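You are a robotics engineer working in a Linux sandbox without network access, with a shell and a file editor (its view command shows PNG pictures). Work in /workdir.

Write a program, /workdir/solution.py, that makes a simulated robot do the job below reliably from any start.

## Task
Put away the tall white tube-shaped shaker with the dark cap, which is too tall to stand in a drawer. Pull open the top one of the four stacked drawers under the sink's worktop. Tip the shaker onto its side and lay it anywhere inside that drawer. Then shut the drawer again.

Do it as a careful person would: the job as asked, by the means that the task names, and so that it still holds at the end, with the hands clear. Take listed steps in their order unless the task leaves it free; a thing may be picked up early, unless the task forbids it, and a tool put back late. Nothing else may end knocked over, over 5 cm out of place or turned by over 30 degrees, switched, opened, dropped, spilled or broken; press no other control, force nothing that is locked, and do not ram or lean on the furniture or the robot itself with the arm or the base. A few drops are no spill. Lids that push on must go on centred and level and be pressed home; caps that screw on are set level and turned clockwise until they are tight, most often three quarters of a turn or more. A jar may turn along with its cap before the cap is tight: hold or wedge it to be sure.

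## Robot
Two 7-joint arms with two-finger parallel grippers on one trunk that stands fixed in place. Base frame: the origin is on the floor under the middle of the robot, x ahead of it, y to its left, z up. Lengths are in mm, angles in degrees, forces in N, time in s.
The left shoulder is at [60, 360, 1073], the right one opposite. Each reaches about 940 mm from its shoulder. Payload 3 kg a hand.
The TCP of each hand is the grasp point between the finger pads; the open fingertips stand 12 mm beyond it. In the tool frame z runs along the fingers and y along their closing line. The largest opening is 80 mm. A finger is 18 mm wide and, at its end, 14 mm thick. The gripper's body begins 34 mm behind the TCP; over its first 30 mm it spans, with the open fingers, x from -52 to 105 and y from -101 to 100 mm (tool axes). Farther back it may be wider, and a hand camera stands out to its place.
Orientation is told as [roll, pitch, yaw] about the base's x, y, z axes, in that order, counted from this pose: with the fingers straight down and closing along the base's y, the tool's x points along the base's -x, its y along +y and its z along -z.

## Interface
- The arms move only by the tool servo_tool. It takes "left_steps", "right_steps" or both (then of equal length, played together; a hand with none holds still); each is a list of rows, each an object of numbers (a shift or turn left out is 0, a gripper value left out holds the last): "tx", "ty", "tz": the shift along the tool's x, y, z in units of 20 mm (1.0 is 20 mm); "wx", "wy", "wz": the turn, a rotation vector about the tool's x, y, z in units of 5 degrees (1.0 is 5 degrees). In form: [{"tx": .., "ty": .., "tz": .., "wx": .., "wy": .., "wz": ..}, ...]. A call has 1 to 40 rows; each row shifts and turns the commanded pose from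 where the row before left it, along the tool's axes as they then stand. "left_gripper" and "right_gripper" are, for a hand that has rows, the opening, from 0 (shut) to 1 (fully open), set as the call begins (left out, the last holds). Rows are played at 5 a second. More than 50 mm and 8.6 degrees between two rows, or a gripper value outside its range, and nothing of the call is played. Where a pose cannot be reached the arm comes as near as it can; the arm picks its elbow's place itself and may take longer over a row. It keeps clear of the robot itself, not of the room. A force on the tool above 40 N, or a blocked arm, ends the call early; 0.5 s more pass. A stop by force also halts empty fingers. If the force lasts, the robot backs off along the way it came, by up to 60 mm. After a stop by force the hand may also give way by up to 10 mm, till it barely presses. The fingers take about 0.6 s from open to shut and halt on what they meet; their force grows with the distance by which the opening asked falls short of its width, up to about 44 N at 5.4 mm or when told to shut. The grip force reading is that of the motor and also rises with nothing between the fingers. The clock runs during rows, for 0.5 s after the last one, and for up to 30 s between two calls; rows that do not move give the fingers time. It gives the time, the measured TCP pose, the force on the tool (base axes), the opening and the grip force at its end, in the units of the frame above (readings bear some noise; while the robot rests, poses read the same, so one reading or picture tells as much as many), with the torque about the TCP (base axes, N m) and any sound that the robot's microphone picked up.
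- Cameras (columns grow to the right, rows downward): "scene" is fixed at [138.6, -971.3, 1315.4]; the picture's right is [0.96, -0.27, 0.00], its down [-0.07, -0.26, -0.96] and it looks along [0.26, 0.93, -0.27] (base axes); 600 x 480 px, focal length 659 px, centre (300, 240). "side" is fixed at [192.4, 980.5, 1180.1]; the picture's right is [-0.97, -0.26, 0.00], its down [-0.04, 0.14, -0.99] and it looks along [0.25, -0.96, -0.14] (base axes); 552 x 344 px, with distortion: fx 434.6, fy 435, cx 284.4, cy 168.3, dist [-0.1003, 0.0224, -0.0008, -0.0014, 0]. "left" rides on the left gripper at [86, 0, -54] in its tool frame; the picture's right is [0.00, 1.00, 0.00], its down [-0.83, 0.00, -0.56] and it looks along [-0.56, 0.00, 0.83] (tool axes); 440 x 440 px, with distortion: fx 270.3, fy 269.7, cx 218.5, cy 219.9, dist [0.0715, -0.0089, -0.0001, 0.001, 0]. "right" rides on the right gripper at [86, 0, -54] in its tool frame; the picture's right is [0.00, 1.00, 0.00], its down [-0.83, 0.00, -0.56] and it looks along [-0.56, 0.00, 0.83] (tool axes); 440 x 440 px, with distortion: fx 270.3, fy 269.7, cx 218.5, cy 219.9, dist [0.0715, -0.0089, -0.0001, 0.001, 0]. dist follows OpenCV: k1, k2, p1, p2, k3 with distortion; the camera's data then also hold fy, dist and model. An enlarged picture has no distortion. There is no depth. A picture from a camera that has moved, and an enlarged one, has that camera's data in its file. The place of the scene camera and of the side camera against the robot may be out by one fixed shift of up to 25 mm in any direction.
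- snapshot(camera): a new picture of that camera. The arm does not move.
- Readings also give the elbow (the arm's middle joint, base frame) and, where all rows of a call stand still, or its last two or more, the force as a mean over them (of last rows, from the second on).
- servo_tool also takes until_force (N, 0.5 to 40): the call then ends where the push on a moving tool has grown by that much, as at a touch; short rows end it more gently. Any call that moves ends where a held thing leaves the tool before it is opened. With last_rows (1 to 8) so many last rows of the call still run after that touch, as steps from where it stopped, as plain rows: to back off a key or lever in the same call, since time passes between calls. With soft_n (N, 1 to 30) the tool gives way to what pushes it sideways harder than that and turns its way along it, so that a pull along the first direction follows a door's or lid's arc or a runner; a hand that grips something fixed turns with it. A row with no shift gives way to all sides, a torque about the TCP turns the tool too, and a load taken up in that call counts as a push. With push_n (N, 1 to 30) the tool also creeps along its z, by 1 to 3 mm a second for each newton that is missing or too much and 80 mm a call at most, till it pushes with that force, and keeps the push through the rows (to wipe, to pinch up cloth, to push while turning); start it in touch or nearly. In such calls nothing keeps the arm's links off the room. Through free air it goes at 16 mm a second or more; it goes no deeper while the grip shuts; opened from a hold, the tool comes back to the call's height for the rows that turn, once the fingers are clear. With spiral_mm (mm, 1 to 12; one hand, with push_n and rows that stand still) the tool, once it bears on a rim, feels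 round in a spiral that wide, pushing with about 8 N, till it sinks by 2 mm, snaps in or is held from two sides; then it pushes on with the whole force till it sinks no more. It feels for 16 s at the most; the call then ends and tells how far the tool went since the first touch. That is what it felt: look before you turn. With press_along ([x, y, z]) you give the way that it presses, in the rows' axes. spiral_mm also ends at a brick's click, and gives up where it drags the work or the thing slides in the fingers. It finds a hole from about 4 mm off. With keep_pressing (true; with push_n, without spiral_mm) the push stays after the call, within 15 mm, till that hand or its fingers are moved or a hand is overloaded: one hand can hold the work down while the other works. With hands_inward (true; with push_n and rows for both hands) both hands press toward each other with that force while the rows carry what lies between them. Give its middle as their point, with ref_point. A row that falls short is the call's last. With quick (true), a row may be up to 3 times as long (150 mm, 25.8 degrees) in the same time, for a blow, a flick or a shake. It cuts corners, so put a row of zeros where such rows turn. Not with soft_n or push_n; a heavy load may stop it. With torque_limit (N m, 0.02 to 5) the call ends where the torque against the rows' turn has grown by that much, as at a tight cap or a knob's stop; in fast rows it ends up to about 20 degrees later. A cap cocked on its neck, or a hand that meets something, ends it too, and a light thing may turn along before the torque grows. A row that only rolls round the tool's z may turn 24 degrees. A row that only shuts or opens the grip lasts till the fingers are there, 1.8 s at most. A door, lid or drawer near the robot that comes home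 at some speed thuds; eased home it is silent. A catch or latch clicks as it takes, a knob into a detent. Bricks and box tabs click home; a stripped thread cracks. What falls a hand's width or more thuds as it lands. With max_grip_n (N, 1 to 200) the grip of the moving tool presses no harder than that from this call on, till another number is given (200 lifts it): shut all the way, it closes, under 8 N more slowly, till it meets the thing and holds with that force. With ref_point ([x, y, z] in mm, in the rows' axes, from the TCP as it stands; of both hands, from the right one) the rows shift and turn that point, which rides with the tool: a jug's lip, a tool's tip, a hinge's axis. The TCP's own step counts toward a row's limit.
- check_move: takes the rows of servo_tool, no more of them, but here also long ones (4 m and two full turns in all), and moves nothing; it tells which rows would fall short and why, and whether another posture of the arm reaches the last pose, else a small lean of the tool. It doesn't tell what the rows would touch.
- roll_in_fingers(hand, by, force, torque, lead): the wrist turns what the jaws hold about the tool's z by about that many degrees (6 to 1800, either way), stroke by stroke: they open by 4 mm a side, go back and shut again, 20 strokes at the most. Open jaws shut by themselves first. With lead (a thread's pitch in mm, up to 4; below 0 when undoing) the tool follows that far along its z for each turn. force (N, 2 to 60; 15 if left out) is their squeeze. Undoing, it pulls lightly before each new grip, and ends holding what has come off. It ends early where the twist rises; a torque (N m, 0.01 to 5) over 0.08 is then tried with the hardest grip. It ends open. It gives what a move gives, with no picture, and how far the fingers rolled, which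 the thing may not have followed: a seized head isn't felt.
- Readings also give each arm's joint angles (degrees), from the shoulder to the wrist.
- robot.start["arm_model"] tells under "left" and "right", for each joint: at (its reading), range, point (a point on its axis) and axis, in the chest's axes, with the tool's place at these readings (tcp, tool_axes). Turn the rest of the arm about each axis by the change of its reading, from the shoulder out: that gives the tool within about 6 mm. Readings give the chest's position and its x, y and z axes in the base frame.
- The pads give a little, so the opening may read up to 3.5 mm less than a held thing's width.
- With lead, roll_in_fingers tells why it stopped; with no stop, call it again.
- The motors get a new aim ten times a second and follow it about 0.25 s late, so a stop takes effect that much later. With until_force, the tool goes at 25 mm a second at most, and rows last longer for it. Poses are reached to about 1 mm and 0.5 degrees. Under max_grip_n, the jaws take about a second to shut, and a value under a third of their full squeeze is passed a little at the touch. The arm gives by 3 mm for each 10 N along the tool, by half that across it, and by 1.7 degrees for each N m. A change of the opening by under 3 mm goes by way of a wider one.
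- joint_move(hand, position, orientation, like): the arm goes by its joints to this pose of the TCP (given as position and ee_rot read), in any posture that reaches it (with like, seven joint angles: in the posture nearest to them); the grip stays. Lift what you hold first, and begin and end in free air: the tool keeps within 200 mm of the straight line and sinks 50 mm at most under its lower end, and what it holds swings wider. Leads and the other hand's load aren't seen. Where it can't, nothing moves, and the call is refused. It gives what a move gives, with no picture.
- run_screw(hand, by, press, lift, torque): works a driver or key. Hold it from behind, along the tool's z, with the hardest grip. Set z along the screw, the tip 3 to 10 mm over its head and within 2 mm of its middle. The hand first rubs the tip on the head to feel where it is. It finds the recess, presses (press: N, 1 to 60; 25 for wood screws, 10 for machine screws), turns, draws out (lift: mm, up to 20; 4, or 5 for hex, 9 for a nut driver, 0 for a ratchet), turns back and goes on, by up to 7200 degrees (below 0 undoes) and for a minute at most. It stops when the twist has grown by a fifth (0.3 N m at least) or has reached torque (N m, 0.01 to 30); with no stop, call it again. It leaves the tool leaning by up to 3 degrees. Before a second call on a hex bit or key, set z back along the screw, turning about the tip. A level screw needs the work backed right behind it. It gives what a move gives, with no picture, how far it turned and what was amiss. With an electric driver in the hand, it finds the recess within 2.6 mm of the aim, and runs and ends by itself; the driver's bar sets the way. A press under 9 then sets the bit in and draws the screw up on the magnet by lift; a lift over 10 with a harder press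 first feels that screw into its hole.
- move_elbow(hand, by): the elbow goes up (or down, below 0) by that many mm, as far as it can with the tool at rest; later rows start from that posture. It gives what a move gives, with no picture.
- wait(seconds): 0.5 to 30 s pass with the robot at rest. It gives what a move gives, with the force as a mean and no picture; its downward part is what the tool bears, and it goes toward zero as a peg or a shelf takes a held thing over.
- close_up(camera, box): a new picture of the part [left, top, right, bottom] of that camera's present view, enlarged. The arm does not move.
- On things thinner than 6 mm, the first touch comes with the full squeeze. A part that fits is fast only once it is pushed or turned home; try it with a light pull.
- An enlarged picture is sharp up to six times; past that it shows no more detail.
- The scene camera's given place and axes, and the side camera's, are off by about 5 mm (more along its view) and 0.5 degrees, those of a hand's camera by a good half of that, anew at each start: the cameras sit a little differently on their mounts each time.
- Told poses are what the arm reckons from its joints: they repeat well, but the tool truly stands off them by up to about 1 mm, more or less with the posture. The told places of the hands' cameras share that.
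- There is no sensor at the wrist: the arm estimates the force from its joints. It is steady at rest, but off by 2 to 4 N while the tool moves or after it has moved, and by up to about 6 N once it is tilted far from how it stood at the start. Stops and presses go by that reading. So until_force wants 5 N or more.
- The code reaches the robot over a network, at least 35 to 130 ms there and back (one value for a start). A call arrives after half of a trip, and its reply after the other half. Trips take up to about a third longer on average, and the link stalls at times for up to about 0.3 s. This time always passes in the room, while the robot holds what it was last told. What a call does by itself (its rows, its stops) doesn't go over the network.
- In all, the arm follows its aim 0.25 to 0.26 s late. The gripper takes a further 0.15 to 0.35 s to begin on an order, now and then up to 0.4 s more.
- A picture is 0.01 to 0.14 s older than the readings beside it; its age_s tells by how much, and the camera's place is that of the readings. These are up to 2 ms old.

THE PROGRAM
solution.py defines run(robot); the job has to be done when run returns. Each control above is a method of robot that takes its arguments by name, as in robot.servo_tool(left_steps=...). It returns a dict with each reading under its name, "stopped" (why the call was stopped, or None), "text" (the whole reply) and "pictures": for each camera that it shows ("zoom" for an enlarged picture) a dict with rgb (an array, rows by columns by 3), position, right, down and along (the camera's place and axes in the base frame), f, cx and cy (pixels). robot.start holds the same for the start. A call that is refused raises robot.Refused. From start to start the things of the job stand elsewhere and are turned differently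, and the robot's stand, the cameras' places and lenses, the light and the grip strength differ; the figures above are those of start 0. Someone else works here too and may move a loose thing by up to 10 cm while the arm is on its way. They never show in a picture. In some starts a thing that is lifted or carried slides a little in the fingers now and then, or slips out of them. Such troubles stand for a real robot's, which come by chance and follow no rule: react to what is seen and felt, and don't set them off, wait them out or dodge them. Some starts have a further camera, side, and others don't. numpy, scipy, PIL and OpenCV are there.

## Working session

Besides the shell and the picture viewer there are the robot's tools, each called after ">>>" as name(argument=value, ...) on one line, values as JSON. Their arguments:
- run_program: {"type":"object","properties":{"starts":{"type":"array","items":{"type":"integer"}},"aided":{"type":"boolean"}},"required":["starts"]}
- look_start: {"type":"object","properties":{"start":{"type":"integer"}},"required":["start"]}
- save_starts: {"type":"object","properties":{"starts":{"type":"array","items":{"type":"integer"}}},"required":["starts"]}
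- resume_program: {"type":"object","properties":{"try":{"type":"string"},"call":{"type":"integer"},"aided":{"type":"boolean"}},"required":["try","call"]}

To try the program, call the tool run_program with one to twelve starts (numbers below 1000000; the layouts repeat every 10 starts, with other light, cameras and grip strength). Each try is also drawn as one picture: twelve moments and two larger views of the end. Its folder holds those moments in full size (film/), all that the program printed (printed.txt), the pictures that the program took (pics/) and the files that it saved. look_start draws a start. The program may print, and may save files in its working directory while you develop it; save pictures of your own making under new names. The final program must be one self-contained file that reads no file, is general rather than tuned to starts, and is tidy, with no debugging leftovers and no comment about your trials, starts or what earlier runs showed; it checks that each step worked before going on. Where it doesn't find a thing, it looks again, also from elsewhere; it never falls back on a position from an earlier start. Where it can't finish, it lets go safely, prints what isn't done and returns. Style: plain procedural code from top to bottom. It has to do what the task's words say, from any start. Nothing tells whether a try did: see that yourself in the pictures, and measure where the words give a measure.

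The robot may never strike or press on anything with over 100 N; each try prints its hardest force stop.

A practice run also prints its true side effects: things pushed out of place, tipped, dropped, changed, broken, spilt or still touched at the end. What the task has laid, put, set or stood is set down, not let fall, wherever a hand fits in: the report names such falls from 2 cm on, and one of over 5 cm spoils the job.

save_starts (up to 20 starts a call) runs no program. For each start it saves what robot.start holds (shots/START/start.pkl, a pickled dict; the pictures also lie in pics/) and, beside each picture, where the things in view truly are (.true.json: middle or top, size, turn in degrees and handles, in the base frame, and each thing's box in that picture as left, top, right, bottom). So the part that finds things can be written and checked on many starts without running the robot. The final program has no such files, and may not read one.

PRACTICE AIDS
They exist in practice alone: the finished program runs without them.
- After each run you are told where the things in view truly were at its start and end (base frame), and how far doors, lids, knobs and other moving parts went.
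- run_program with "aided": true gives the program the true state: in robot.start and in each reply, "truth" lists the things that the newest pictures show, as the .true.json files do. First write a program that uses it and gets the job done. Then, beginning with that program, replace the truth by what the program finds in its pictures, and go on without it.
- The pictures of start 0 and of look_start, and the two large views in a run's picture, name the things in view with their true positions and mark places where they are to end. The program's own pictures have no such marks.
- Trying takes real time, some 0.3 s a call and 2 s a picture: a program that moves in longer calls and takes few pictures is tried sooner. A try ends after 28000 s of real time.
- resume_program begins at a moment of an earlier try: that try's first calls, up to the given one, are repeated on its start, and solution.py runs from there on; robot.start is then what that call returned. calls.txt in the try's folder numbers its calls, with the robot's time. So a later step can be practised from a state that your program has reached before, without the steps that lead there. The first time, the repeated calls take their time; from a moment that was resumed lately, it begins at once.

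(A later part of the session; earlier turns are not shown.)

```bash
cd /workdir && cat src/d_task.py && cat src/c_truth.py
```

```text
# -------------------------------------------------------------- the drawer

def widest_opening(job):
    """How far the drawer can come out without meeting the robot's stand."""
    out, v = np.meshgrid(np.arange(0, WIDE_OPEN + 1), np.linspace(-1, 1, 61) * FACE_HALF_WIDTH)
    front = from_unit(job, FACE - out, v, STAND_TOP)
    ahead = np.hypot(np.maximum(front[..., 0] - STAND_FRONT, 0),
                     np.maximum(np.abs(front[..., 1]) - STAND_HALF_WIDTH, 0))
    return float(out[0][np.minimum.accumulate(ahead.min(0)) > 6].max(initial=0))


def plan_slide(job, goal):
    """Plans to take the knob and slide the drawer until it stands that far out."""
    roll, lean = combinations(range(0, 360, 30), range(-50, 71, 10))
    level = turn(UP, job["heading"]) @ turn([0, 1, 0], -90) @ TOOL_DOWN
    rotation = level @ turn(UP, roll) @ turn([0, 1, 0], lean)
    openings = [job["opening"], *np.linspace(job["opening"], goal, 8), goal]
    places = from_unit(job, -np.array(openings), 0, KNOB_HEIGHT) + np.zeros((len(roll), 1, 3))
    places[:, [0, -1]] -= KNOB_STANDOFF * rotation[:, None, :, 2]
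    return [plan for hand in HANDS for plan in
            make_plans(job, hand, places, rotation, hand_balls(), np.abs(lean) / 6, openings=openings)]


def grip_knob(job, hand, knob):
    rotation = tool_pose(job, hand)[1]
    set_fingers(job, hand, 60)
    glide(job, hand, [(knob - 35 * rotation[:, 2], rotation)])
    if glide(job, hand, [(knob + 2 * inward(job), rotation)], until_force=12):
        raise Trouble("the hand met something before it was at the knob")
    set_fingers(job, hand, 0, soft_n=6)
    log('knob', tool_pose(job, hand)[0] - knob, finger_gap(job, hand), job["reading"][hand + "_ft_force"])  # DEBUG
    if not 26 < finger_gap(job, hand) < 42:
        raise Trouble(f"the fingers shut to {finger_gap(job, hand):.0f} mm, not on the knob")


def let_go(job, hand, gap=80, back=70):
    """Open the fingers and draw the hand straight back."""
    set_fingers(job, hand, gap)
    shift_tool(job, hand, -back * tool_pose(job, hand)[1][:, 2])


def slide_drawer(job, goal):
    while abs(job["opening"] - goal) > 5:
        hand = slide_stage(job, goal)
        set_fingers(job, hand, 80)
        stand_back(job, hand)


def slide_stage(job, goal):
    """Take the drawer by its knob and slide it until it stands that far out."""
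    plans = plan_slide(job, goal)
    if abs(goal - job["opening"]) > 170 and min([plan[0] for plan in plans], default=99) > 45:
        goal = (goal + job["opening"]) / 2
        plans = plan_slide(job, goal)
    hand = start_best_plan(job, plans, 0, hand_balls(80), "the knob")[1]
    log('stage', job["opening"], goal, tool_pose(job, hand)[1][:, 2], tool_pose(job, hand)[1][:, 0])  # DEBUG
    find_knob(job, hand)
    try:
        grip_knob(job, hand, from_unit(job, -job["opening"], 0, KNOB_HEIGHT))
        shut_place = tool_pose(job, hand)[0] + job["opening"] * inward(job)
        fast_part = job["opening"] - max(goal, 25)
        stopped = shift_tool(job, hand, fast_part * inward(job), step=12, soft_n=8)
        job["opening"] = (shut_place - tool_pose(job, hand)[0]) @ inward(job)
        log('slid', job["opening"], stopped, finger_gap(job, hand), job["reading"][hand + "_ft_force"], job["reading"][hand + "_moment"])  # DEBUG
        if not goal and not stopped:
            stopped = shift_tool(job, hand, (job["opening"] + 10) * inward(job), step=3, until_force=18)
            job["opening"] = (shut_place - tool_pose(job, hand)[0]) @ inward(job)
            log('home', job["opening"], stopped, finger_gap(job, hand), job["reading"][hand + "_ft_force"])  # DEBUG
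    finally:
        let_go(job, hand, 60, KNOB_STANDOFF)
    return hand


# -------------------------------------------------------------- the shaker

def grasp_pose(shaker, around, side, lean, height):
    """Tool poses that hold the shaker across its body, at a height above its foot."""
    foot, axis = shaker
    ahead = turn(axis, around) @ across(axis)[0]
    along = np.asarray(side)[..., None] * axis
    rotation = np.stack([along, np.cross(ahead, along), ahead], -1) @ turn([0, 1, 0], -lean * side)
    return foot + np.asarray(height)[..., None] * axis - 2 * ahead, rotation


def go_before_shaker(job):
    """Bring the hand that can best take the shaker up before it; gives hand and height."""
    around, side, lean, height = combinations(range(0, 360, 10), (-1, 1), (0, 6, 12), (75, 90, 105, 120))
    position, rotation = grasp_pose(job["shaker"], around, side, lean, height)
    places = position[:, None] - rotation[:, None, :, 2] * np.array([110, 70, 35, 0, 0])[:, None]
    places[:, -1] += 30 * UP
    bias, carried = np.abs(height - 85) / 3 + lean / 3, hand_balls(80)
    plans = [plan for hand in HANDS for plan in make_plans(job, hand, places, rotation, carried, bias, ["shaker"])]
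    _, hand, which, _ = start_best_plan(job, plans, 0, carried, "the shaker")
    log('grasp', hand, around[which], side[which], lean[which], height[which], rotation[which][:, 2])  # DEBUG
    return hand, position[which], rotation[which]


def pick_up(job):
    hand, position, rotation = go_before_shaker(job)
    planned = job["shaker"][0]
    for back in (50, 0):
        find_shaker_near(job, hand)
        if np.linalg.norm(job["shaker"][0] - planned) > 12:
            let_go(job, hand)
            raise Trouble("the shaker has been moved")
        target = position + job["shaker"][0] - planned - back * rotation[:, 2]
        if glide(job, hand, [(target, rotation)], step=12):
            raise Trouble("the hand met something on its way to the shaker")
    find_shaker_near(job, hand)
    set_fingers(job, hand, 0)
    position, rotation = tool_pose(job, hand)
    log('gripped', finger_gap(job, hand), job["reading"][hand + "_ft_force"], job["reading"][hand + "_moment"])  # DEBUG
    job["held"] = (job["shaker"][0] - position) @ rotation, job["shaker"][1] @ rotation
    job["shaker"] = None
    stopped = shift_tool(job, hand, 30 * UP, step=8)
    log('lifted', stopped, finger_gap(job, hand), job["reading"][hand + "_ft_force"], job["reading"][hand + "_moment"])  # DEBUG
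    if stopped:
        raise Trouble(stopped)
    return hand


def way_down(job, carried, rotation, heights):
    """For each of the tool's turns, the u at each height that keeps it clearest of the drawer."""
    options = np.arange(FACE_BACK + 50 - job["opening"], FRONT_EDGE - 30, 2.0)
    solids = [block(job, (FRONT_EDGE, BACK_EDGE), (-900, 900), (WORKTOP_UNDERSIDE, WORKTOP))]
    for back, top in ((FACE_BACK, FACE_TOP), (BOX_FRONT, BOX_RIM)):
        solids.append(block(job, np.array([FACE, back]) - job["opening"], (-900, 900), (700, top)))
    room = np.array([distance_to_solids(solids, place_balls(carried, from_unit(job, options, 0, z), rotation[:, None]),
                                        carried[:, 3]) for z in heights])
    shortfall = np.maximum(30 - room, 0) ** 3
    sidestep = np.abs(options[:, None] - options)
    sidestep = np.where(sidestep > 8, np.inf, 10 * sidestep)
    total, came_from = shortfall[0], []
    for level in shortfall[1:]:
        totals = total[:, None, :] + sidestep
        came_from.append(totals.argmin(2))
        total = totals.min(2) + level
    chosen = [total.argmin(1)]
    for earlier in came_from[::-1]:
        chosen.append(earlier[np.arange(len(rotation)), chosen[-1]])
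    return options[np.array(chosen[::-1]).T]


def plan_laying(job, hand, headings, sideways):
    """Plans to lower the held shaker level into the drawer, and the poses of each way down."""
    foot, axis = job["held"]
    carried = np.vstack([hand_balls(finger_gap(job, hand)), shaker_balls(foot, axis)])
    level = TOOL_DOWN @ turn([0, 1, 0], np.degrees(np.arctan(axis[2] / axis[0])))
    rest = BOX_FLOOR + RADIUS - (level @ foot)[2]
    heights = rest + np.array([175, 150, 130, 115, 100, 90, 80, 70, 60, 50, 40, 20, 0])
    rotation = turn(UP, headings) @ level
    u = way_down(job, carried, rotation, heights)
    number, v = combinations(range(len(rotation)), sideways)
    number = number.astype(int)
    places, rotation = from_unit(job, u[number], v[:, None], heights), rotation[number]
    plans = make_plans(job, hand, places, rotation, carried, np.abs(v) / 40, ["drawer floor"])
    return plans, places, rotation, carried


def lay_in_drawer(job, hand):
    plans, places, rotation, carried = plan_laying(job, hand, np.arange(0, 360, 10), range(-150, 151, 50))
    middle = job["held"][0] + job["held"][1] * LENGTH / 2
    which = start_best_plan(job, plans, 0, carried, "the drawer", middle)[2]
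    places, rotation = places[which], rotation[which]
    log('lay', to_unit(job, places), rotation[:, 0])  # DEBUG
    find_in_hand(job, hand)
    way = [(place, rotation) for place in places]
    stopped = glide(job, hand, way + [(places[-1] - 6 * UP, rotation)], until_force=7)
    log('laid', stopped, tool_pose(job, hand)[0] - places[-1], finger_gap(job, hand), job["reading"][hand + "_ft_force"], job["reading"][hand + "_moment"])  # DEBUG
    truth_log(job)  # DEBUG
    set_fingers(job, hand, 80)
    job["held"] = None
    glide(job, hand, way[-2::-1])
    truth_log(job)  # DEBUG
    stand_back(job, hand)


def run(robot):
    job = {"robot": robot, "reading": robot.start, "random": np.random.default_rng(0),
           "arms": {hand: read_arm(robot.start, hand) for hand in HANDS},
           "opening": 0.0, "shaker": None, "jar": None, "held": None}
    find_unit(job)
    for hand in HANDS:
        stand_back(job, hand)
    survey(job)
    slide_drawer(job, widest_opening(job))
    for attempt in range(3):
        try:
            survey(job)
            hand = pick_up(job)
            lay_in_drawer(job, hand)
            break
        except Trouble as trouble:
            print(trouble)
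            order(job, "wait", seconds=3)
            truth_log(job)
            if job["held"] is not None:
                return
    survey(job)
    slide_drawer(job, 0)
    survey(job)


import pickle, time
np.set_printoptions(precision=1, suppress=True, linewidth=200)
T0 = time.process_time()
LOGFILE = open('log.txt', 'w')
import warnings; warnings.simplefilter('ignore')
def log(*a):
    print('%.1f' % (time.process_time() - T0), *[round(float(x), 1) if isinstance(x, (float, np.floating)) else x for x in a], file=LOGFILE, flush=True)
TRUTH = {}
COUNT = [0]
def shot(job, cam, tag):
    r = job["robot"].snapshot(camera=cam)
    for o in r.get("truth", []):
        if o["name"] in ("garlic powder shaker", "mustard jar") and o["name"] in TRUTH and job["held"] is None and np.linalg.norm(np.subtract(o["centre"], TRUTH[o["name"]]["centre"])) > 4 and o["centre"][2] > 900:
            print('MOVED', tag, o["name"], TRUTH[o["name"]]["centre"], o["centre"], o["tilt"], job["reading"]["time"])
        TRUTH[o["name"]] = o
    COUNT[0] += 1
    pickle.dump(dict(pic=r["pictures"][cam], cam=cam, reading={k: v for k, v in job["reading"].items() if k not in ("pictures", "text")}, truth=dict(TRUTH), seen=r.get("truth"),
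                     job={k: v for k, v in job.items() if k not in ("robot", "reading", "random")}), open(f"{COUNT[0]:02d}_{tag}_{cam}.pkl", "wb"))
def use_truth(job):
    if "garlic powder shaker" in TRUTH:
        o = TRUTH["garlic powder shaker"]
        job["shaker"] = (np.array(o["centre"]) - 84 * UP, UP)
        if o["tilt"] > 10: job["shaker"] = None
    if "mustard jar" in TRUTH:
        job["jar"] = np.array(TRUTH["mustard jar"]["centre"]) - 43 * UP
def truth_log(job):
    for c in HANDS: shot(job, c, "log")
    log([{k: v for k, v in TRUTH[n].items() if k != 'box'} for n in ("garlic powder shaker", "garlic shaker cap") if n in TRUTH])
def find_unit(job):
    for o in job["robot"].start["truth"]: TRUTH[o["name"]] = o
    d = TRUTH["top sink unit drawer"]
    job["origin"] = np.array(d["handles"][0]) * [1, 1, 0]
    job["heading"] = np.degrees(np.arctan2(-d["axis"][1], -d["axis"][0]))
    use_truth(job)
def survey(job):
    for c in HANDS: shot(job, c, "survey")
    use_truth(job)
def find_knob(job, hand):
    shot(job, hand, "knob")
def find_shaker_near(job, hand):
    shot(job, hand, "near")
    use_truth(job)
def find_in_hand(job, hand):
    truth_log(job)
    p, R = tool_pose(job, hand)
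    c, t = [np.array(TRUTH[n]["centre"]) for n in ("garlic powder shaker", "garlic shaker cap")]
    a = unit(t - c)
    print('in hand', (c - 84 * a - p) @ R, 100 * a @ R, 'planned', job["held"][0], 100 * job["held"][1])
```

```bash
cd /workdir && cat off.py && cat t8.py t9.py t10.py && cat src/c_fake.py fake.py ff.sh && ls runs runs/006_start1 | head -60
```

```text
import types,pickle,glob,numpy as np,cv2,time,warnings,sys
np.set_printoptions(precision=1,suppress=True,linewidth=200)
S=types.ModuleType('S'); exec(compile(''.join(open('/workdir/src/'+f).read() for f in ('a_head.py','b_plan.py','c_see.py')),'S','exec'),S.__dict__)
S.log=lambda *a:None
def true_unit(T):
    d=T['top sink unit drawer']; a=np.array(d['axis']); o=np.array(d['handles'][0])-a*d.get('now',0)
    return np.array([o[0],o[1],np.degrees(np.arctan2(-a[1],-a[0]))])
def lp(f):
    d=pickle.load(open(f,'rb')); job=dict(d['job']); job['reading']=d['reading']; job.setdefault('camera shift',{}); return d,job
def draw(pic,view,lines,k=2):
    K=np.array([[pic['f'],0,pic['cx']],[0,pic.get('fy',pic['f']),pic['cy']],[0,0,1]])
    im=cv2.undistort(pic['rgb'],K,np.array(pic.get('dist',np.zeros(5)),float))[:,:,::-1].copy()
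    im[view['depth']<250]=im[view['depth']<250]//2+np.array([60,0,0],np.uint8)
    im=cv2.resize(im,None,fx=k,fy=k,interpolation=cv2.INTER_CUBIC)
    for l in lines:
        p=(l.reshape(-1,3)-view['eye'])@view['matrix'].T
        if (p[:,2]>1).all(): cv2.polylines(im,[(((p[:,:2]/p[:,2:])+.5)*k*16-8).astype(np.int32)],False,(0,0,255),1,cv2.LINE_AA,4)
    return im
import os
def shifts(r):
    if os.path.exists(r+'/cal.npy'): return dict(zip(S.HANDS,np.load(r+'/cal.npy')))
    o={}
    for h in S.HANDS:
        L=[]
        for f in sorted(glob.glob(r+'/*survey_'+h+'*')+glob.glob(r+'/*knob_'+h+'*'))[:3]:
            d,j=lp(f); j['camera shift']={}; L.append(S.calibrate_camera(j,h,S.make_view(j,d['pic'],h))[0])
        o[h]=np.median(L,0)
    np.save('/workdir/v/cal_'+os.path.basename(r)+'.npy',list(o.values())); return o
_sh=shifts
def shifts(r):
    f='/workdir/v/cal_'+os.path.basename(r)+'.npy'
    return dict(zip(S.HANDS,np.load(f))) if os.path.exists(f) else _sh(r)
def lv(f):
    d,j=lp(f); j['camera shift']=shifts(os.path.dirname(f)); return d,j,S.make_view(j,d['pic'],d['cam'])
from off import *
E=[];H=[]
for r in sorted(glob.glob('runs/00[567]_*')):
    out=[];t=time.time()
    fs=sorted(glob.glob(r+'/*near*')); hand=fs[0].split('_')[-1][:-4]
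    for f in fs[:3]:
        d,j,v=lv(f); c=np.array(d['truth']['garlic powder shaker']['centre']); p,R=S.tool_pose(j,hand)
        u0,v0,_=S.to_unit(j,c); ft,a,m=S.search(j,[v],S.SHAKER_ZONES,S.standing,910,(u0-130,u0+130),(v0-130,v0+130)); e=((ft-c)*[1,1,0])@R; out+=[e[1:],'%.2f'%m]; E.append(e)
    before=((ft-p)@R,a@R)
    ls=sorted(glob.glob(r+'/*log_'+hand+'*')); lo=sorted(glob.glob(r+'/*log_'+S.other(hand)+'*'))
    d,j,v=lv(ls[0]); d2,j2,v2=lv(lo[0]); p,R=S.tool_pose(j,hand); T=d2['truth']
    c,tp=[np.array(T[n]['centre']) for n in ('garlic powder shaker','garlic shaker cap')]; ax=S.unit(tp-c)
    for vs in ([v],[v,v2]):
        ft,a,m=S.fit_held(j,vs,hand,before); e=np.hstack([(ft+84*a-(c-p)@R)[::2],np.degrees(np.arcsin(a[2])-np.arcsin((ax@R)[2]))]); out+=['|',e,'%.2f'%m]; H.append(e)
    print(r[-7:],*out,'%.1fs'%(time.time()-t))
E=np.array(E).reshape(-1,3,3);print(np.mean(E,0).ravel(),np.std(E,0).ravel());H=np.array(H).reshape(-1,6);print(H.mean(0),H.std(0))
K=[]
for f in sorted(glob.glob('runs/00[567]_*/*knob*')):
    d,j,v=lv(f); T=d['truth']['top sink unit drawer']; k=S.to_unit(j,np.array(T['handles'][0]))
    val,m=S.fit_knob(j,v,(k[0]-41,k[0]+42),(-41,42)); K.append(np.hstack([val-k,m*10]))
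    if m<0.45 or abs(val-k).max()>3.5: print(f[5:],val-k,'%.2f'%m)
print(len(K),np.mean(K,0),np.std(K,0))
from off import *
A=[];SD=[]
for r in sorted(glob.glob('runs/00[567]_*')):
    out=[]
    for h in S.HANDS:
        L=[]
        for f in sorted(glob.glob(r+'/*survey_'+h+'*')+glob.glob(r+'/*knob_'+h+'*')):
            d,j=lp(f); j['camera shift']={}; L.append(np.hstack(S.calibrate_camera(j,h,S.make_view(j,d['pic'],h))))
        L=np.array(L); m=np.median(L,0); A.append(m); out+=[m[:3],abs(L-m).max(0)[:3],'%.2f'%L[:,3].min(),'|']
    print(r[-7:],*out)
np.set_printoptions(precision=2);print(np.mean(A,0),np.std(A,0))
from off import *
import geo
A=[]
for n in range(20):
    s,T=geo.load(n)
    for h in S.HANDS:
        p=s['pictures'][h]; P,R=S.tool_pose({'reading':s},h); A.append(np.hstack([(p['position']-P)@R,100*np.array(p['along'])@R,p['f']]))
print(np.min(A,0),np.max(A,0))
def opening(j,views):
    def score(rows,reach):
        v=np.linspace(-280,280,15)
        back=S.from_unit(j,S.FACE_BACK-rows,v,S.FACE_TOP)
        return sum(S.contrast(w,back,'orange',reach) for w in views)
    return S.best_fit(score,np.arange(0,480,4.)[:,None],(4,),5)
for r in sorted(glob.glob('runs/00[567]_*'))[::2]:
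    fs=sorted(glob.glob(r+'/*survey*')); out=[]; t=time.time()
    for k in (2,4,6):
        if k>=len(fs): continue
        ds=[lv(f) for f in fs[k:k+2]]; j=ds[0][1]; T=ds[1][0]['truth']; views=[x[2] for x in ds]
        o,m=opening(j,[S.make_view({**j,'opening':0.},d['pic'],d['cam']) for d,j,_ in ds]); out+=['| open',round(T['top sink unit drawer']['now']),round(o[0]),'%.2f'%m]
        if k==6: continue
        out+=['%.2f'%S.search(j,views,S.SHAKER_ZONES,p,z,u,v)[2] for p,z,u,v in ((S.standing,910,(0,570),(-300,450)),(S.lying,910,(0,570),(-300,450)),(S.lying,760,(80-j['opening'],120),(-230,231)))]
    print(r[-7:],*out,'%.0fs'%(time.time()-t))

np.set_printoptions(precision=1, suppress=True, linewidth=200)
LOG=[]; WORLD={}
def log(*a): LOG.append(a)
def truth_log(job): pass
def find_unit(job):
    job.update({k:WORLD[k] for k in ('origin','heading','shaker','jar')})
def survey(job): pass
def find_knob(job,hand): pass
def find_shaker_near(job,hand): pass
def find_in_hand(job,hand): pass
"""Kinematic stand-in: tests the planning with perfect perception."""
import sys,pickle,numpy as np,types,warnings,time
warnings.simplefilter('ignore')
from scipy.spatial.transform import Rotation
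src=''.join(open('src/'+f).read() for f in ('a_head.py','b_plan.py','c_fake.py','d_task.py'))
S=types.ModuleType('S'); exec(compile(src,'S','exec'),S.__dict__)
class Fake:
    class Refused(Exception): pass
    def __init__(s,n,world):
        s.start=pickle.load(open(f'shots/{n}/start.pkl','rb')); s.w=world
        s.arms={h:S.read_arm(s.start,h) for h in S.HANDS}
        s.real={h:{**a,'low':np.array(s.start['arm_model'][h]['range'])[:,0]*1.,'high':np.array(s.start['arm_model'][h]['range'])[:,1]*1.} for h,a in s.arms.items()}
        s.q={h:np.array(s.start[h+'_joint angles']) for h in S.HANDS}; s.gap={h:80. for h in S.HANDS}; s.t=0; s.miss=0; s.travel=0
    def pose(s,h):
        p,R=S.forward(s.arms[h],s.q[h][None]); return p[0],R[0]
    def read(s,stopped=None):
        r={'stopped':stopped,'time':s.t,'text':''}
        for h in S.HANDS:
            p,R=s.pose(h); r[h+'_position']=p.tolist(); r[h+'_ee_rot']=Rotation.from_matrix(R@S.TOOL_DOWN).as_euler('xyz',degrees=True).tolist()
            r[h+'_joint angles']=s.q[h].tolist(); r[h+'_finger_gap']=s.gap[h]; r[h+'_ft_force']=[0,0,0]; r[h+'_moment']=[0,0,0]
        return r
    def joint_move(s,hand,position,orientation,like):
        s.t+=1.4; s.travel+=np.abs(s.q[hand]-like).max(); s.q[hand]=np.array(like); return s.read()
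    def wait(s,seconds): return s.read()
    def check_move(s,**k): return {'text':'all rows can be reached','stopped':None}
    def servo_tool(s,**k):
        h='left' if 'left_steps' in k else 'right'; p,R=s.pose(h)
        if h+'_gripper' in k:
            g=80*k[h+'_gripper']; s.gap[h]=g if g>0 else (34.2 if abs(p[2]-796)<5 else 51.)
        for row in k[h+'_steps']:
            pn=p+R@[20*row.get(a,0) for a in('tx','ty','tz')]; R=R@Rotation.from_rotvec([5*row.get(a,0) for a in('wx','wy','wz')],degrees=True).as_matrix()
            stop=False
            if 'until_force' in k:
                u=S.to_unit(s.w,pn)[0]
                if s.gap[h]==34.2 and u>2: pn=pn-(u-2)*S.inward(s.w); stop=True
                if s.gap[h]==51 and pn[2]<787.5: pn[2]=787.5; stop=True
            p=pn; q,m=S.solve(s.real[h],p,R,s.q[h][None],6); s.q[h]=q[0]; s.miss=max(s.miss,m[0]); s.t+=.2
            if stop: return s.read('the force on the tool changed by as much as was asked')
        return s.read()
def world(knob,yaw,sh,jar):
    w={'origin':np.array([*knob,0.]),'heading':float(yaw)}
    w['shaker']=(S.from_unit(w,*sh,910),S.UP); w['jar']=None if jar is None else S.from_unit(w,*jar,910); return w
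L=[((594,-29),0,(137,146),(206,-14)),((644,-178),0,(262,205),(306,-100)),((688,506),45,(54,-58),(190,-200)),((494,-129),0,(362,342),(394,-101)),((544,-179),0,(345,249),(365,-101)),
((688,506),45,(260,148),(200,-150)),((844,-129),0,(54,153),(250,-100)),((544,-178),0,(211,325),(206,92)),((541,-87),-45,(244,170),(206,40)),((694,-128),0,(204,301),(206,-65))]
def rnd(seed):
    r=np.random.default_rng(seed)
    while True:
        yaw=r.choice([0,0,0,45,-45,20,-20]); u=r.choice(np.arange(444,900,50)); v=r.choice(np.arange(-329,400,50))
        knob=S.turn(S.UP,float(yaw))[:2,:2]@[u,-v]
        sh=(r.uniform(50,400),r.uniform(-150,380)); jar=(r.uniform(150,420),r.uniform(-220,200))
        w=world(knob,yaw,sh,jar)
        d=lambda p:min(np.hypot(p[0]-60,p[1]-y) for y in(360,-360))
        corners=S.to_unit(w,np.array([[160,490,0],[160,-490,0.]]))
        if d(w['shaker'][0])<912 and d(knob)<830 and np.hypot(*np.subtract(sh,jar))>120 and S.widest_opening(w)>=250 and all((c[0]<-60 or c[1]<-380) for c in corners): return (tuple(knob.round()),yaw,tuple(np.round(sh)),tuple(np.round(jar)))
if __name__=='__main__':
    verbose='-v' in sys.argv
    for n in [int(a) for a in sys.argv[1:] if a!='-v']:
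        spec=L[n] if n<10 else rnd(n); f=Fake(n%20,world(*spec)); S.LOG.clear(); S.WORLD.update(f.w); S.WORLD['laid']=None; t=time.time(); err=''
        S.print=lambda *a:S.LOG.append(('PRINT',)+a)
        try: S.run(f)
        except S.Trouble as e: err='TROUBLE '+str(e)
        print(n,np.hstack(spec).astype(int),'cpu %.0f t %.0f miss %.1f'%(time.time()-t,f.t,f.miss),[(l[1].split()[-1],l[2],l[3][1][0],round(float(l[3][0])))+(() if l[5] else ('noroute',)) for l in S.LOG if l[0]=='plan' and 'view' not in l[1]],[l[1:] for l in S.LOG if l[0]=='PRINT'],err)
        if verbose:
            for l in S.LOG:
                if l[0]!='leg': print('    ',*l)
export OMP_NUM_THREADS=1; a=(); b=(); i=0; for n in "$@"; do if ((i++%2)); then a+=($n); else b+=($n); fi; done
python3 fake.py ${a[@]} > /tmp/a & python3 fake.py ${b[@]} > /tmp/b; wait; cat /tmp/a /tmp/b | tr -d "'" | sort -n | sed 's/  */ /g; s/knob, /k/g; s/shaker, /s/g; s/drawer, /d/g; s/, / /g; s/miss 0.0//'
runs:
002_start0
003_start0
004_start6
005_start0
006_start1
006_start2
006_start3
006_start4
006_start5
006_start6
006_start7
006_start8
006_start9
007_start10
007_start11
007_start12
007_start13
007_start14
007_start15
007_start16
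007_start17
007_start18
007_start19
008_start13
009_start13

runs/006_start1:
01_survey_left.pkl
02_survey_right.pkl
03_knob_right.pkl
04_knob_left.pkl
05_survey_left.pkl
06_survey_right.pkl
07_near_left.pkl
08_near_left.pkl
09_near_left.pkl
10_log_left.pkl
11_log_right.pkl
12_log_left.pkl
13_log_right.pkl
14_log_left.pkl
15_log_right.pkl
16_survey_left.pkl
17_survey_right.pkl
18_knob_left.pkl
19_knob_right.pkl
20_survey_left.pkl
21_survey_right.pkl
calls.txt
film
film.png
pics
printed.txt
solution.py
```

```bash
cd /workdir && cat t5.py t6.py t7.py pk.py; cat runs/007_start10/log.txt; cat runs/007_start10/calls.txt | head -80
```

```text
from off import *
import geo
h,u,v=S.combinations(range(-90,91,5),range(250,1151,40),range(-800,801,50))
G=np.c_[np.einsum('nij,nj->ni',S.turn(S.UP,h)[:,:2,:2],np.c_[u,v]),h]
for n in range(20):
    s,T=geo.load(n); t=time.time()
    job={'reading':s,'arms':{h:S.read_arm(s,h) for h in S.HANDS},'origin':None}
    V={c:S.make_view(job,p) for c,p in s['pictures'].items()}; out=[]
    for cs in (('scene','left','right'),('left','right')):
        views=[V[c] for c in cs]; f=lambda x,r:S.unit_score(views,x,r)
        val,sc=S.best_fit(f,G,(35,35,4),35); tr=true_unit(T)
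        far=(np.linalg.norm(G[:,:2]-tr[:2],axis=1)>230)|(abs(G[:,2]-tr[2])>18)
        v2,s2=S.best_fit(f,G[far],(35,35,4),35)
        out+=[val-tr,'%.2f'%sc,'alt',(v2-tr).round(),'%.2f'%s2,'|']
    print(n,*out)
for r in sorted(glob.glob('runs/00[567]_*')):
    ds=[lp(f) for f in sorted(glob.glob(r+'/0[12]_survey*'))]; tr=true_unit(ds[0][0]['truth'])
    views=[S.make_view({**j,'origin':None},d['pic']) for d,j in ds]; out=[]
    for vs in (views,views[:1],views[1:]):
        G=tr+np.c_[tuple(S.combinations(range(-83,84,10),range(-83,84,10),np.arange(-4.3,4.4,1)))]
        val,sc=S.best_fit(lambda x,r:S.unit_score(vs,x,r),G,(8,8,1),10); e=val-tr; e[:2]=e[:2]@S.turn(S.UP,tr[2])[:2,:2]
        out+=[e,'%.2f'%sc]
    print(r[-7:],*out)
from off import *
ims=[]
for r in ('006_start3','006_start8'):
  for f in sorted(glob.glob('runs/'+r+'/0[12]_survey*')):
    d,j=lp(f); v=S.make_view(j,d['pic'])
    L=[S.from_unit(j,-18,np.linspace(680,-320,21),z) for z in (910,870)]+[S.from_unit(j,np.linspace(-18,480,11),-320,910)]
    ims.append(draw(d['pic'],v,L,2))
    if r=='006_start3':
        tr=true_unit(d['truth']); print([(k,round(float(S.unit_score([v],(tr+[0,k,0])[None],1)[0]),2)) for k in range(-12,30,3)])
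cv2.imwrite('v/a.png',cv2.resize(np.vstack([np.hstack(ims[:2]),np.hstack(ims[2:])]),None,fx=.8,fy=.8,interpolation=cv2.INTER_AREA))
from off import *
E=[]
for r in sorted(glob.glob('runs/00[567]_*')):
    ds=[lv(f) for f in sorted(glob.glob(r+'/0[12]_survey*'))]; T=ds[1][0]['truth']; tr=true_unit(T); j=ds[0][1]; t=time.time()
    views=[S.make_view({**j,'origin':None},d['pic'],d['cam']) for d,j,_ in ds]; out=[]
    import geo
    s,_=geo.load(int(r.split('start')[1])); js={**j,'reading':s,'origin':None}; v0=[S.make_view(js,s['pictures'][h],h) for h in S.HANDS]
    for vs in (views,views+v0):
        G=tr+np.c_[tuple(S.combinations(range(-83,84,10),range(-83,84,10),np.arange(-4.3,4.4,1)))]
        val,sc=S.best_fit(lambda x,r:S.unit_score(vs,x,r),G,(8,8,1),10); e=val-tr; e[:2]=e[:2]@S.turn(S.UP,tr[2])[:2,:2]; E.append(e)
        out+=[e,'%.2f'%sc]
    print(r[-7:],*out)
np.set_printoptions(precision=2);E=np.array(E).reshape(-1,6);print(np.mean(E,0),np.std(E,0))
K=[]
for rad in (15.5,16.5):
  K=[]
  for f in sorted(glob.glob('runs/00[567]_*/*knob*')):
    if '13/18' in f: continue
    d,j,v=lv(f); T=d['truth']['top sink unit drawer']; k=S.to_unit(j,np.array(T['handles'][0]))
    Z=("brass", (0.3, 0.1, 0, 0.1, 0.5), -3, 3, rad)
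    val,m=S.best_fit(lambda x,r:S.zone_score(v,S.from_unit(j,x[:,0],x[:,1],796),-S.inward(j),Z,r),np.c_[tuple(S.combinations(np.arange(-41,42,4)+k[0],range(-41,42,4)))],(3,3),4)
    K.append(np.hstack([val-k[:2],m*10,(v['eye'][2]-796)]))
  K=np.array(K);print(rad,np.mean(K,0),np.std(K,0),abs(K).max(0),K[:,2].min())
print(K[np.argsort(K[:,3])].T.round().astype(int))
import sys,pickle,cv2,numpy as np,glob
# pk.py out cols h pkl...
out,cols,h=sys.argv[1],int(sys.argv[2]),int(sys.argv[3]); ims=[]
for f in sys.argv[4:]:
    im=pickle.load(open(f,'rb'))['pic']['rgb'][:,:,::-1]; im=cv2.resize(im,(int(im.shape[1]*h/im.shape[0]),h),interpolation=cv2.INTER_AREA if im.shape[0]>h else cv2.INTER_CUBIC)
    cv2.putText(im,f.replace('runs/','').replace('.pkl','').replace('_start','s'),(3,14),0,0.42,(0,255,0),1); ims.append(im)
rows=[np.hstack(ims[i:i+cols]) for i in range(0,len(ims),cols)]
w=max(r.shape[1] for r in rows)
cv2.imwrite(out,np.vstack([np.pad(r,((0,0),(0,w-r.shape[1]),(0,0))) for r in rows]))
0.4 plan a viewpoint 1579 (np.float64(4.646266254534366), 'left', np.int64(9)) [  5.8 -40.6  -2.7 125.3   2.2  90.5 -40.1] True
0.4 leg left [  3.9 -29.6   0.5 125.8   1.8  81.4 -17.4] [ 1.5 -0.1 -1.1  0.2 -0.6 -0.2  0.5] 1.6 None
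0.4 leg left [  5.8 -40.6  -2.7 125.3   2.2  90.5 -40.1] [-0.1 -0.1 -0.1  0.   0.2 -0.  -0.2] 3.0 None
0.7 plan a viewpoint 1546 (np.float64(7.815511421014889), 'right', np.int64(9)) [ 14.4 -42.1  -8.  125.8  -0.5  89.9 -38.8] True
0.7 leg right [ 14.4 -21.2  -1.6 115.   -0.2  83.1  -9.8] [-1.2 -0.2  1.1  0.3  0.3 -0.4 -0.4] 4.7 None
0.7 leg right [ 14.4 -42.1  -8.  125.8  -0.5  89.9 -38.8] [ 0.   0.1 -0.  -0.1 -0.   0.2  0. ] 6.3 None
1.9 plan the knob 226 (np.float64(26.292377034645668), 'left', np.int64(149)) [  24.2   42.8   24.7  125.8 -140.8   80.6 -171.5] True
1.9 leg left [  8.4 -39.4  14.2 121.3 -24.2  88.1 -60.2] [ 0.7  0.2 -0.2  0.  -0.5  0.1  0.4] 9.1 None
1.9 leg left [ 11.1 -38.1  31.1 117.2 -50.9  85.6 -80.4] [ 0.2  0.2 -0.1 -0.2 -0.1  0.4  0.1] 10.5 None
1.9 leg left [  23.9  -19.4   35.6  127.9  -74.1   79.2 -104.2] [ 0.2 -0.1 -0.2  0.   0.1 -0.2 -0.2] 12.0 None
1.9 leg left [  36.8   -0.7   40.1  138.5  -97.2   72.7 -128.1] [-2.1  0.   2.1  0.   0.   0.1 -0.2] 13.4 None
1.9 leg left [  30.5   21.1   32.4  132.1 -119.    76.7 -149.8] [ 0.4 -0.1 -0.5  0.1 -0.1  0.   0.3] 14.8 None
1.9 leg left [  24.2   42.8   24.7  125.8 -140.8   80.6 -171.5] [ 3.7 -1.  -3.5 -0.2  1.3 -1.7  1.3] 16.1 None
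1.9 stage 0.0 150.0 [ 1.  -0.1 -0.2] [-0.2 -0.5 -0.9]
1.9 knob [2.3 0.1 0.3] 34.3 [1.0, 0.9, 1.8]
1.9 slid 149.4 None 34.3 [4.9, 4.4, 1.8] [-0.2, 0.17, -0.18]
2.3 plan a viewpoint 302 (np.float64(19.18602580104821), 'left', np.int64(11)) [ 44.5 -62.  -14.2 143.  -41.4  79.2 -37.5] True
2.3 leg left [  40.1    5.4   22.7  151.6 -101.9   77.1 -130.6] [-1.7 -0.   1.6  0.1 -0.1  0.1 -0.3] 35.3 None
2.3 leg left [  40.7  -13.5   17.9  153.   -89.    78.5 -105.3] [-1.  -0.1  0.9 -0.   0.3 -0.3  0. ] 36.6 None
2.3 leg left [ 41.2 -32.4  13.1 154.4 -76.2  79.9 -80.1] [-2.5 -0.5  2.   0.2  0.6 -1.3  0.1] 38.0 None
2.3 leg left [ 42.8 -47.2  -0.6 148.7 -58.8  79.6 -58.8] [-1.8 -0.1  1.1  0.2  0.8 -1.3 -0.6] 39.5 None
2.3 leg left [ 44.5 -62.  -14.2 143.  -41.4  79.2 -37.5] [-0.1 -0.1  0.   0.1  0.1 -0.2 -0.1] 40.8 None
3.1 plan the knob 692 (np.float64(17.2773795024987), 'left', np.int64(81)) [  46.7   29.1   18.2  137.5 -112.5   71.8  -17.9] True
3.1 leg left [ 41.6 -30.3  -3.3 142.9 -56.2  75.3 -33.2] [-0.1  0.   0.   0.  -0.1 -0.1  0. ] 43.3 None
3.1 leg left [ 40.9   1.2  18.6 137.9 -83.1  66.5 -29.1] [ 2.5 -0.1 -2.5  0.   0.1 -0.1 -0.1] 45.0 None
3.1 leg left [  46.7   29.1   18.2  137.5 -112.5   71.8  -17.9] [ 0.3 -0.  -0.2 -0.   0.2 -0.1  0.2] 46.5 None
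3.1 stage 149.4 300.0 [ 0.9  0.  -0.3] [0.3 0.  0.9]
3.1 knob [ 2.3 -0.2  0.4] 34.4 [1.8, 1.3, 0.9]
3.1 slid 298.8 None 34.4 [4.4, -4.5, 1.9] [-0.15, 0.25, 0.07]
3.5 plan a viewpoint 969 (np.float64(13.408947729575468), 'left', np.int64(11)) [ 54.8 -64.4 -18.2 142.  -47.4  85.3 -32.2] True
3.5 leg left [ 64.3   9.5  25.1 141.4 -90.7  79.8 -15.7] [-0.8  0.   0.8 -0.1  0.   0.1 -0.3] 65.8 None
3.5 leg left [ 71.4  -8.7  21.7 138.9 -85.8  78.3 -19. ] [-1.5 -0.2  1.4 -0.   0.3 -0.2 -0.1] 67.1 None
3.5 leg left [ 59.6 -34.1  -3.5 139.2 -72.   88.8 -28.6] [ 0.2 -0.  -0.1  0.1 -0.1  0.  -0.1] 69.4 None
3.5 leg left [ 54.8 -64.4 -18.2 142.  -47.4  85.3 -32.2] [-0.3  0.2  0.2 -0.1  0.4 -0.  -0.2] 71.2 None
4.5 plan the shaker 2205 (np.float64(13.261491723657494), 'left', np.int64(685)) [  54.8   17.4  -16.7  129.4 -120.1   66.9  -26. ] True
4.5 leg left [ 54.6 -37.  -17.6 137.7 -71.4  79.2 -30.3] [-3.4  0.5  2.3  0.2  1.3 -2.  -0.5] 74.6 None
4.5 leg left [ 54.7  -9.8 -17.2 133.6 -95.7  73.  -28.1] [-5.3  0.3  5.  -0.1  0.5 -0.8  0.1] 76.2 None
4.5 leg left [  54.8   17.4  -16.7  129.4 -120.1   66.9  -26. ] [-1.8 -0.   2.  -0.1  0.2  0.7 -0.4] 77.7 None
4.5 grasp left 280.0 1.0 0.0 90.0 [1.  0.2 0. ]
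4.6 gripped 52.2 [2.6, 1.6, 1.1] [-0.31, 0.24, -0.05]
4.6 lifted None 52.2 [2.0, 2.1, 0.9] [-0.32, 0.19, -0.2]
6.4 plan the drawer 1493 (np.float64(10.43993177629307), 'left', np.int64(220)) [ 44.9   8.8  -0.6 124.1   0.1  47.1  -5.8] True
6.5 leg left [ 42.3  21.9 -19.2 112.1 -93.4  55.7 -21.7] [-1.2 -0.1  1.4 -0.1 -0.   0.3 -0.3] 88.9 None
6.5 leg left [ 39.7  19.6 -20.4 110.4 -60.9  56.  -15. ] [-0.6 -0.   0.6 -0.2  0.   0.2 -0. ] 90.5 None
6.5 leg left [ 38.9  17.6 -16.1 111.9 -38.5  50.   -9.9] [-1.9  0.   2.3 -0.3 -0.7  0.7  0.4] 91.8 None
6.5 leg left [ 38.2  15.6 -11.7 113.5 -16.   43.9  -4.7] [-3.7 -0.3  3.8 -0.  -1.2  0.   0.8] 93.1 None
6.5 leg left [ 44.9   8.8  -0.6 124.1   0.1  47.1  -5.8] [-4.7  0.1  5.  -0.2 -1.4  0.3  1.2] 94.3 None
6.5 lay [[-136.8    0.   964.6]
 [-136.8    0.   939.6]
 [-136.8    0.   919.6]
 [-136.8    0.   904.6]
 [-136.8    0.   889.6]
 [-136.8    0.   879.6]
 [-136.8    0.   869.6]
 [-136.8    0.   859.6]
 [-136.8    0.   849.6]
 [-136.8    0.   839.6]
 [-136.8    0.   829.6]
 [-132.8    0.   809.6]
 [-130.8    0.   789.6]] [-0.6  0.8 -0. ]
6.5 [{'name': 'garlic powder shaker', 'centre': [457.0, -30.0, 955.0], 'size': [54.0, 54.0, 168.0], 'yaw': -140.0, 'tilt': 90, 'foot_top_z': [921.0, 990.0]}, {'name': 'garlic shaker cap', 'centre': [408.0, 29.0, 956.0], 'size': [52.0, 52.0, 22.0], 'yaw': -140.0, 'tilt': 90, 'foot_top_z': [923.0, 988.0]}]
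6.5 laid stopped in row 17 (left hand): the force on the tool changed by as much as was asked; the commanded pose now lies on the row's line, as far along as the tool got [0.1 0.3 6.4] 51.0 [-1.0, -0.4, 3.4] [0.04, 0.07, 0.01]
6.5 [{'name': 'garlic powder shaker', 'centre': [464.0, -29.0, 788.0], 'size': [54.0, 54.0, 168.0], 'yaw': -140.0, 'tilt': 90, 'foot_top_z': [753.0, 822.0]}, {'name': 'garlic shaker cap', 'centre': [415.0, 30.0, 788.0], 'size': [52.0, 52.0, 22.0], 'yaw': -140.0, 'tilt': 90, 'foot_top_z': [755.0, 821.0]}]
6.5 [{'name': 'garlic powder shaker', 'centre': [464.0, -28.0, 787.0], 'size': [54.0, 54.0, 168.0], 'yaw': -140.0, 'tilt': 90, 'foot_top_z': [758.0, 816.0]}, {'name': 'garlic shaker cap', 'centre': [415.0, 30.0, 788.0], 'size': [52.0, 52.0, 22.0], 'yaw': -140.0, 'tilt': 90, 'foot_top_z': [760.0, 815.0]}]
6.8 plan a viewpoint 1531 (np.float64(9.338527896712643), 'left', np.int64(9)) [ 35.2 -44.7 -20.1 125.  -11.5  92.  -25. ] True
6.8 leg left [ 38.3 -17.9  -8.7 124.4  -5.9  69.7 -15.2] [-0.  -0.   0.1 -0.   0.  -0.1 -0.1] 110.4 None
6.8 leg left [ 35.2 -44.7 -20.1 125.  -11.5  92.  -25. ] [-0.2 -0.  -0.1  0.   0.3 -0.1 -0. ] 111.9 None
7.5 plan the knob 494 (np.float64(20.022612842181463), 'left', np.int64(81)) [ 62.9  27.2  23.5 143.  -93.6  79.5 -13. ] True
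7.5 leg left [ 50.7 -34.4  -7.  124.2 -29.1  95.1 -24.8] [-2.3  0.2  1.6  0.1  0.6 -0.5 -0.9] 114.0 None
7.5 leg left [ 66.3 -24.1   6.2 123.4 -47.   98.3 -24.6] [-2.8 -0.2  2.   0.2  0.7 -0.8 -0.5] 116.0 None
7.5 leg left [ 73.6  -0.4  16.  139.4 -68.6  95.9 -23. ] [-5.8  0.1  5.8 -0.  -0.1  0.2  0.1] 117.4 None
7.5 leg left [ 62.9  27.2  23.5 143.  -93.6  79.5 -13. ] [ 0.1  0.1 -0.1 -0.   0.1  0.1  0.3] 119.0 None
7.5 stage 298.8 149.4 [ 0.9  0.  -0.3] [0.3 0.  0.9]
7.5 knob [ 2.3 -0.4 -0.1] 34.4 [1.5, 1.6, 2.7]
7.5 slid 150.0 None 34.4 [-0.6, 2.3, 4.8] [-0.23, 0.16, 0.01]
7.8 plan a viewpoint 1039 (np.float64(13.763182679710626), 'left', np.int64(11)) [ 48.6 -62.8 -15.9 142.6 -43.8  81.5 -35.4] True
7.8 leg left [ 57.2  -3.6   8.6 148.8 -83.   74.  -27.5] [-6.1 -0.1  6.1  0.   0.1 -0.3  0. ] 139.1 None
7.8 leg left [ 52.6 -34.1   2.  149.9 -64.5  77.1 -34.8] [ 1.2 -0.1 -1.   0.1 -0.3  0.5  0. ] 140.9 None
7.8 leg left [ 48.6 -62.8 -15.9 142.6 -43.8  81.5 -35.4] [-2.4  0.4  0.9  0.2  1.5 -1.5 -1.2] 142.6 None
8.5 plan the knob 280 (np.float64(23.478325573323485), 'left', np.int64(149)) [  45.7   36.    21.   139.  -121.7   88.1 -161.9] True
8.5 leg left [ 46.7 -47.1  -3.4 140.7 -53.8  76.8 -57.3] [-1.6  0.1  0.9 -0.   0.8 -0.9 -0.7] 144.8 None
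8.5 leg left [ 47.2 -31.8   8.1 138.6 -65.4  73.6 -77.9] [ 1.9  0.2 -1.3 -0.2 -0.4  0.8  0.3] 146.8 None
8.5 leg left [  48.7  -10.4   14.   140.2  -76.2   76.3 -101.4] [ 1.2  0.1 -1.1 -0.1 -0.1  0.4 -0.2] 148.2 None
8.5 leg left [  50.1   10.9   20.   141.7  -87.1   79.1 -124.8] [ 2.5 -0.2 -2.5  0.2  0.1 -0.3 -0.2] 149.6 None
8.5 leg left [  47.9   23.4   20.5  140.3 -104.4   83.6 -143.4] [ 0.4 -0.  -0.4  0.1  0.1  0.1 -0.1] 150.8 None
8.5 leg left [  45.7   36.    21.   139.  -121.7   88.1 -161.9] [ 2.1 -0.5 -1.9  0.   0.7 -1.   0.5] 152.0 None
8.5 stage 150.0 0 [ 1.  -0.1 -0.2] [-0.2 -0.5 -0.9]
8.6 knob [ 2.  -0.4 -0.6] 34.3 [2.9, 2.9, 1.5]
8.6 slid 25.2 None 34.3 [-1.5, 3.7, 1.5] [-0.15, 0.27, 0.03]
8.6 home -0.2 stopped in row 12 (left hand): the force on the tool changed by as much as was asked; the commanded pose now lies on the row's line, as far along as the tool got 34.3 [1.1, 3.5, 0.6]
9.0 plan a viewpoint 313 (np.float64(18.697593432300533), 'left', np.int64(11)) [ 40.2 -61.2 -12.4 143.4 -38.8  77.  -39.8] True
9.0 leg left [  40.8   30.     5.5  134.4 -124.8   63.1 -145.1] [ 0.8 -0.1 -0.8 -0.   0.4 -0.5  0. ] 174.6 None
9.0 leg left [  39.4   20.7    3.6  144.5 -114.7   54.1 -125.8] [-0.5 -0.1  0.5  0.1 -0.3  0.  -0.1] 175.9 None
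9.0 leg left [  40.     3.4   -0.5  142.   -90.1   55.1 -105.3] [-4.8  0.1  4.8 -0.2  0.2  0.3 -0.1] 177.2 None
9.0 leg left [ 40.7 -13.9  -4.7 139.4 -65.5  56.1 -84.8] [-1.9 -0.1  1.6  0.2  0.3 -0.6 -0.2] 178.6 None
9.0 leg left [ 40.4 -37.5  -8.5 141.4 -52.1  66.5 -62.3] [ 1.  -0.2 -0.7  0.  -0.5  0.4  0.3] 180.2 None
9.0 leg left [ 40.2 -61.2 -12.4 143.4 -38.8  77.  -39.8] [-0.6 -0.1  0.3  0.3  0.4 -0.7 -0.4] 181.7 None
1 1.6 s joint_move
2 3.0 s joint_move
3 4.7 s joint_move
4 6.3 s joint_move
5 6.4 s snapshot
6 6.5 s snapshot
7 9.1 s joint_move
8 10.5 s joint_move
9 12.0 s joint_move
10 13.4 s joint_move
11 14.8 s joint_move
12 16.1 s joint_move
13 16.2 s snapshot
14 18.4 s servo_tool
15 19.4 s servo_tool
16 21.5 s servo_tool
17 23.9 s servo_tool
18 27.1 s servo_tool
19 29.4 s servo_tool
20 30.8 s servo_tool
21 33.2 s servo_tool
22 35.3 s joint_move
23 36.6 s joint_move
24 38.0 s joint_move
25 39.5 s joint_move
26 40.8 s joint_move
27 43.3 s joint_move
28 45.0 s joint_move
29 46.5 s joint_move
30 46.6 s snapshot
31 49.0 s servo_tool
32 50.0 s servo_tool
33 52.1 s servo_tool
34 54.5 s servo_tool
35 57.6 s servo_tool
36 60.4 s servo_tool
37 61.8 s servo_tool
38 64.0 s servo_tool
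39 65.8 s joint_move
40 67.1 s joint_move
41 69.4 s joint_move
42 71.2 s joint_move
43 71.2 s snapshot
44 71.3 s snapshot
45 74.6 s joint_move
46 76.2 s joint_move
47 77.7 s joint_move
48 77.8 s snapshot
49 79.6 s servo_tool
50 79.7 s snapshot
51 81.3 s servo_tool
52 81.3 s snapshot
53 84.0 s servo_tool
54 85.5 s servo_tool
55 88.9 s joint_move
56 90.5 s joint_move
57 91.8 s joint_move
58 93.1 s joint_move
59 94.3 s joint_move
60 94.3 s snapshot
61 94.4 s snapshot
62 102.3 s servo_tool
63 102.4 s snapshot
64 102.5 s snapshot
65 104.8 s servo_tool
66 108.4 s servo_tool
67 108.5 s snapshot
68 108.6 s snapshot
69 110.4 s joint_move
70 111.9 s joint_move
71 112.0 s snapshot
72 112.1 s snapshot
73 114.0 s joint_move
74 116.0 s joint_move
75 117.4 s joint_move
76 119.0 s joint_move
77 119.0 s snapshot
78 121.5 s servo_tool
79 123.2 s servo_tool
80 125.4 s servo_tool
```

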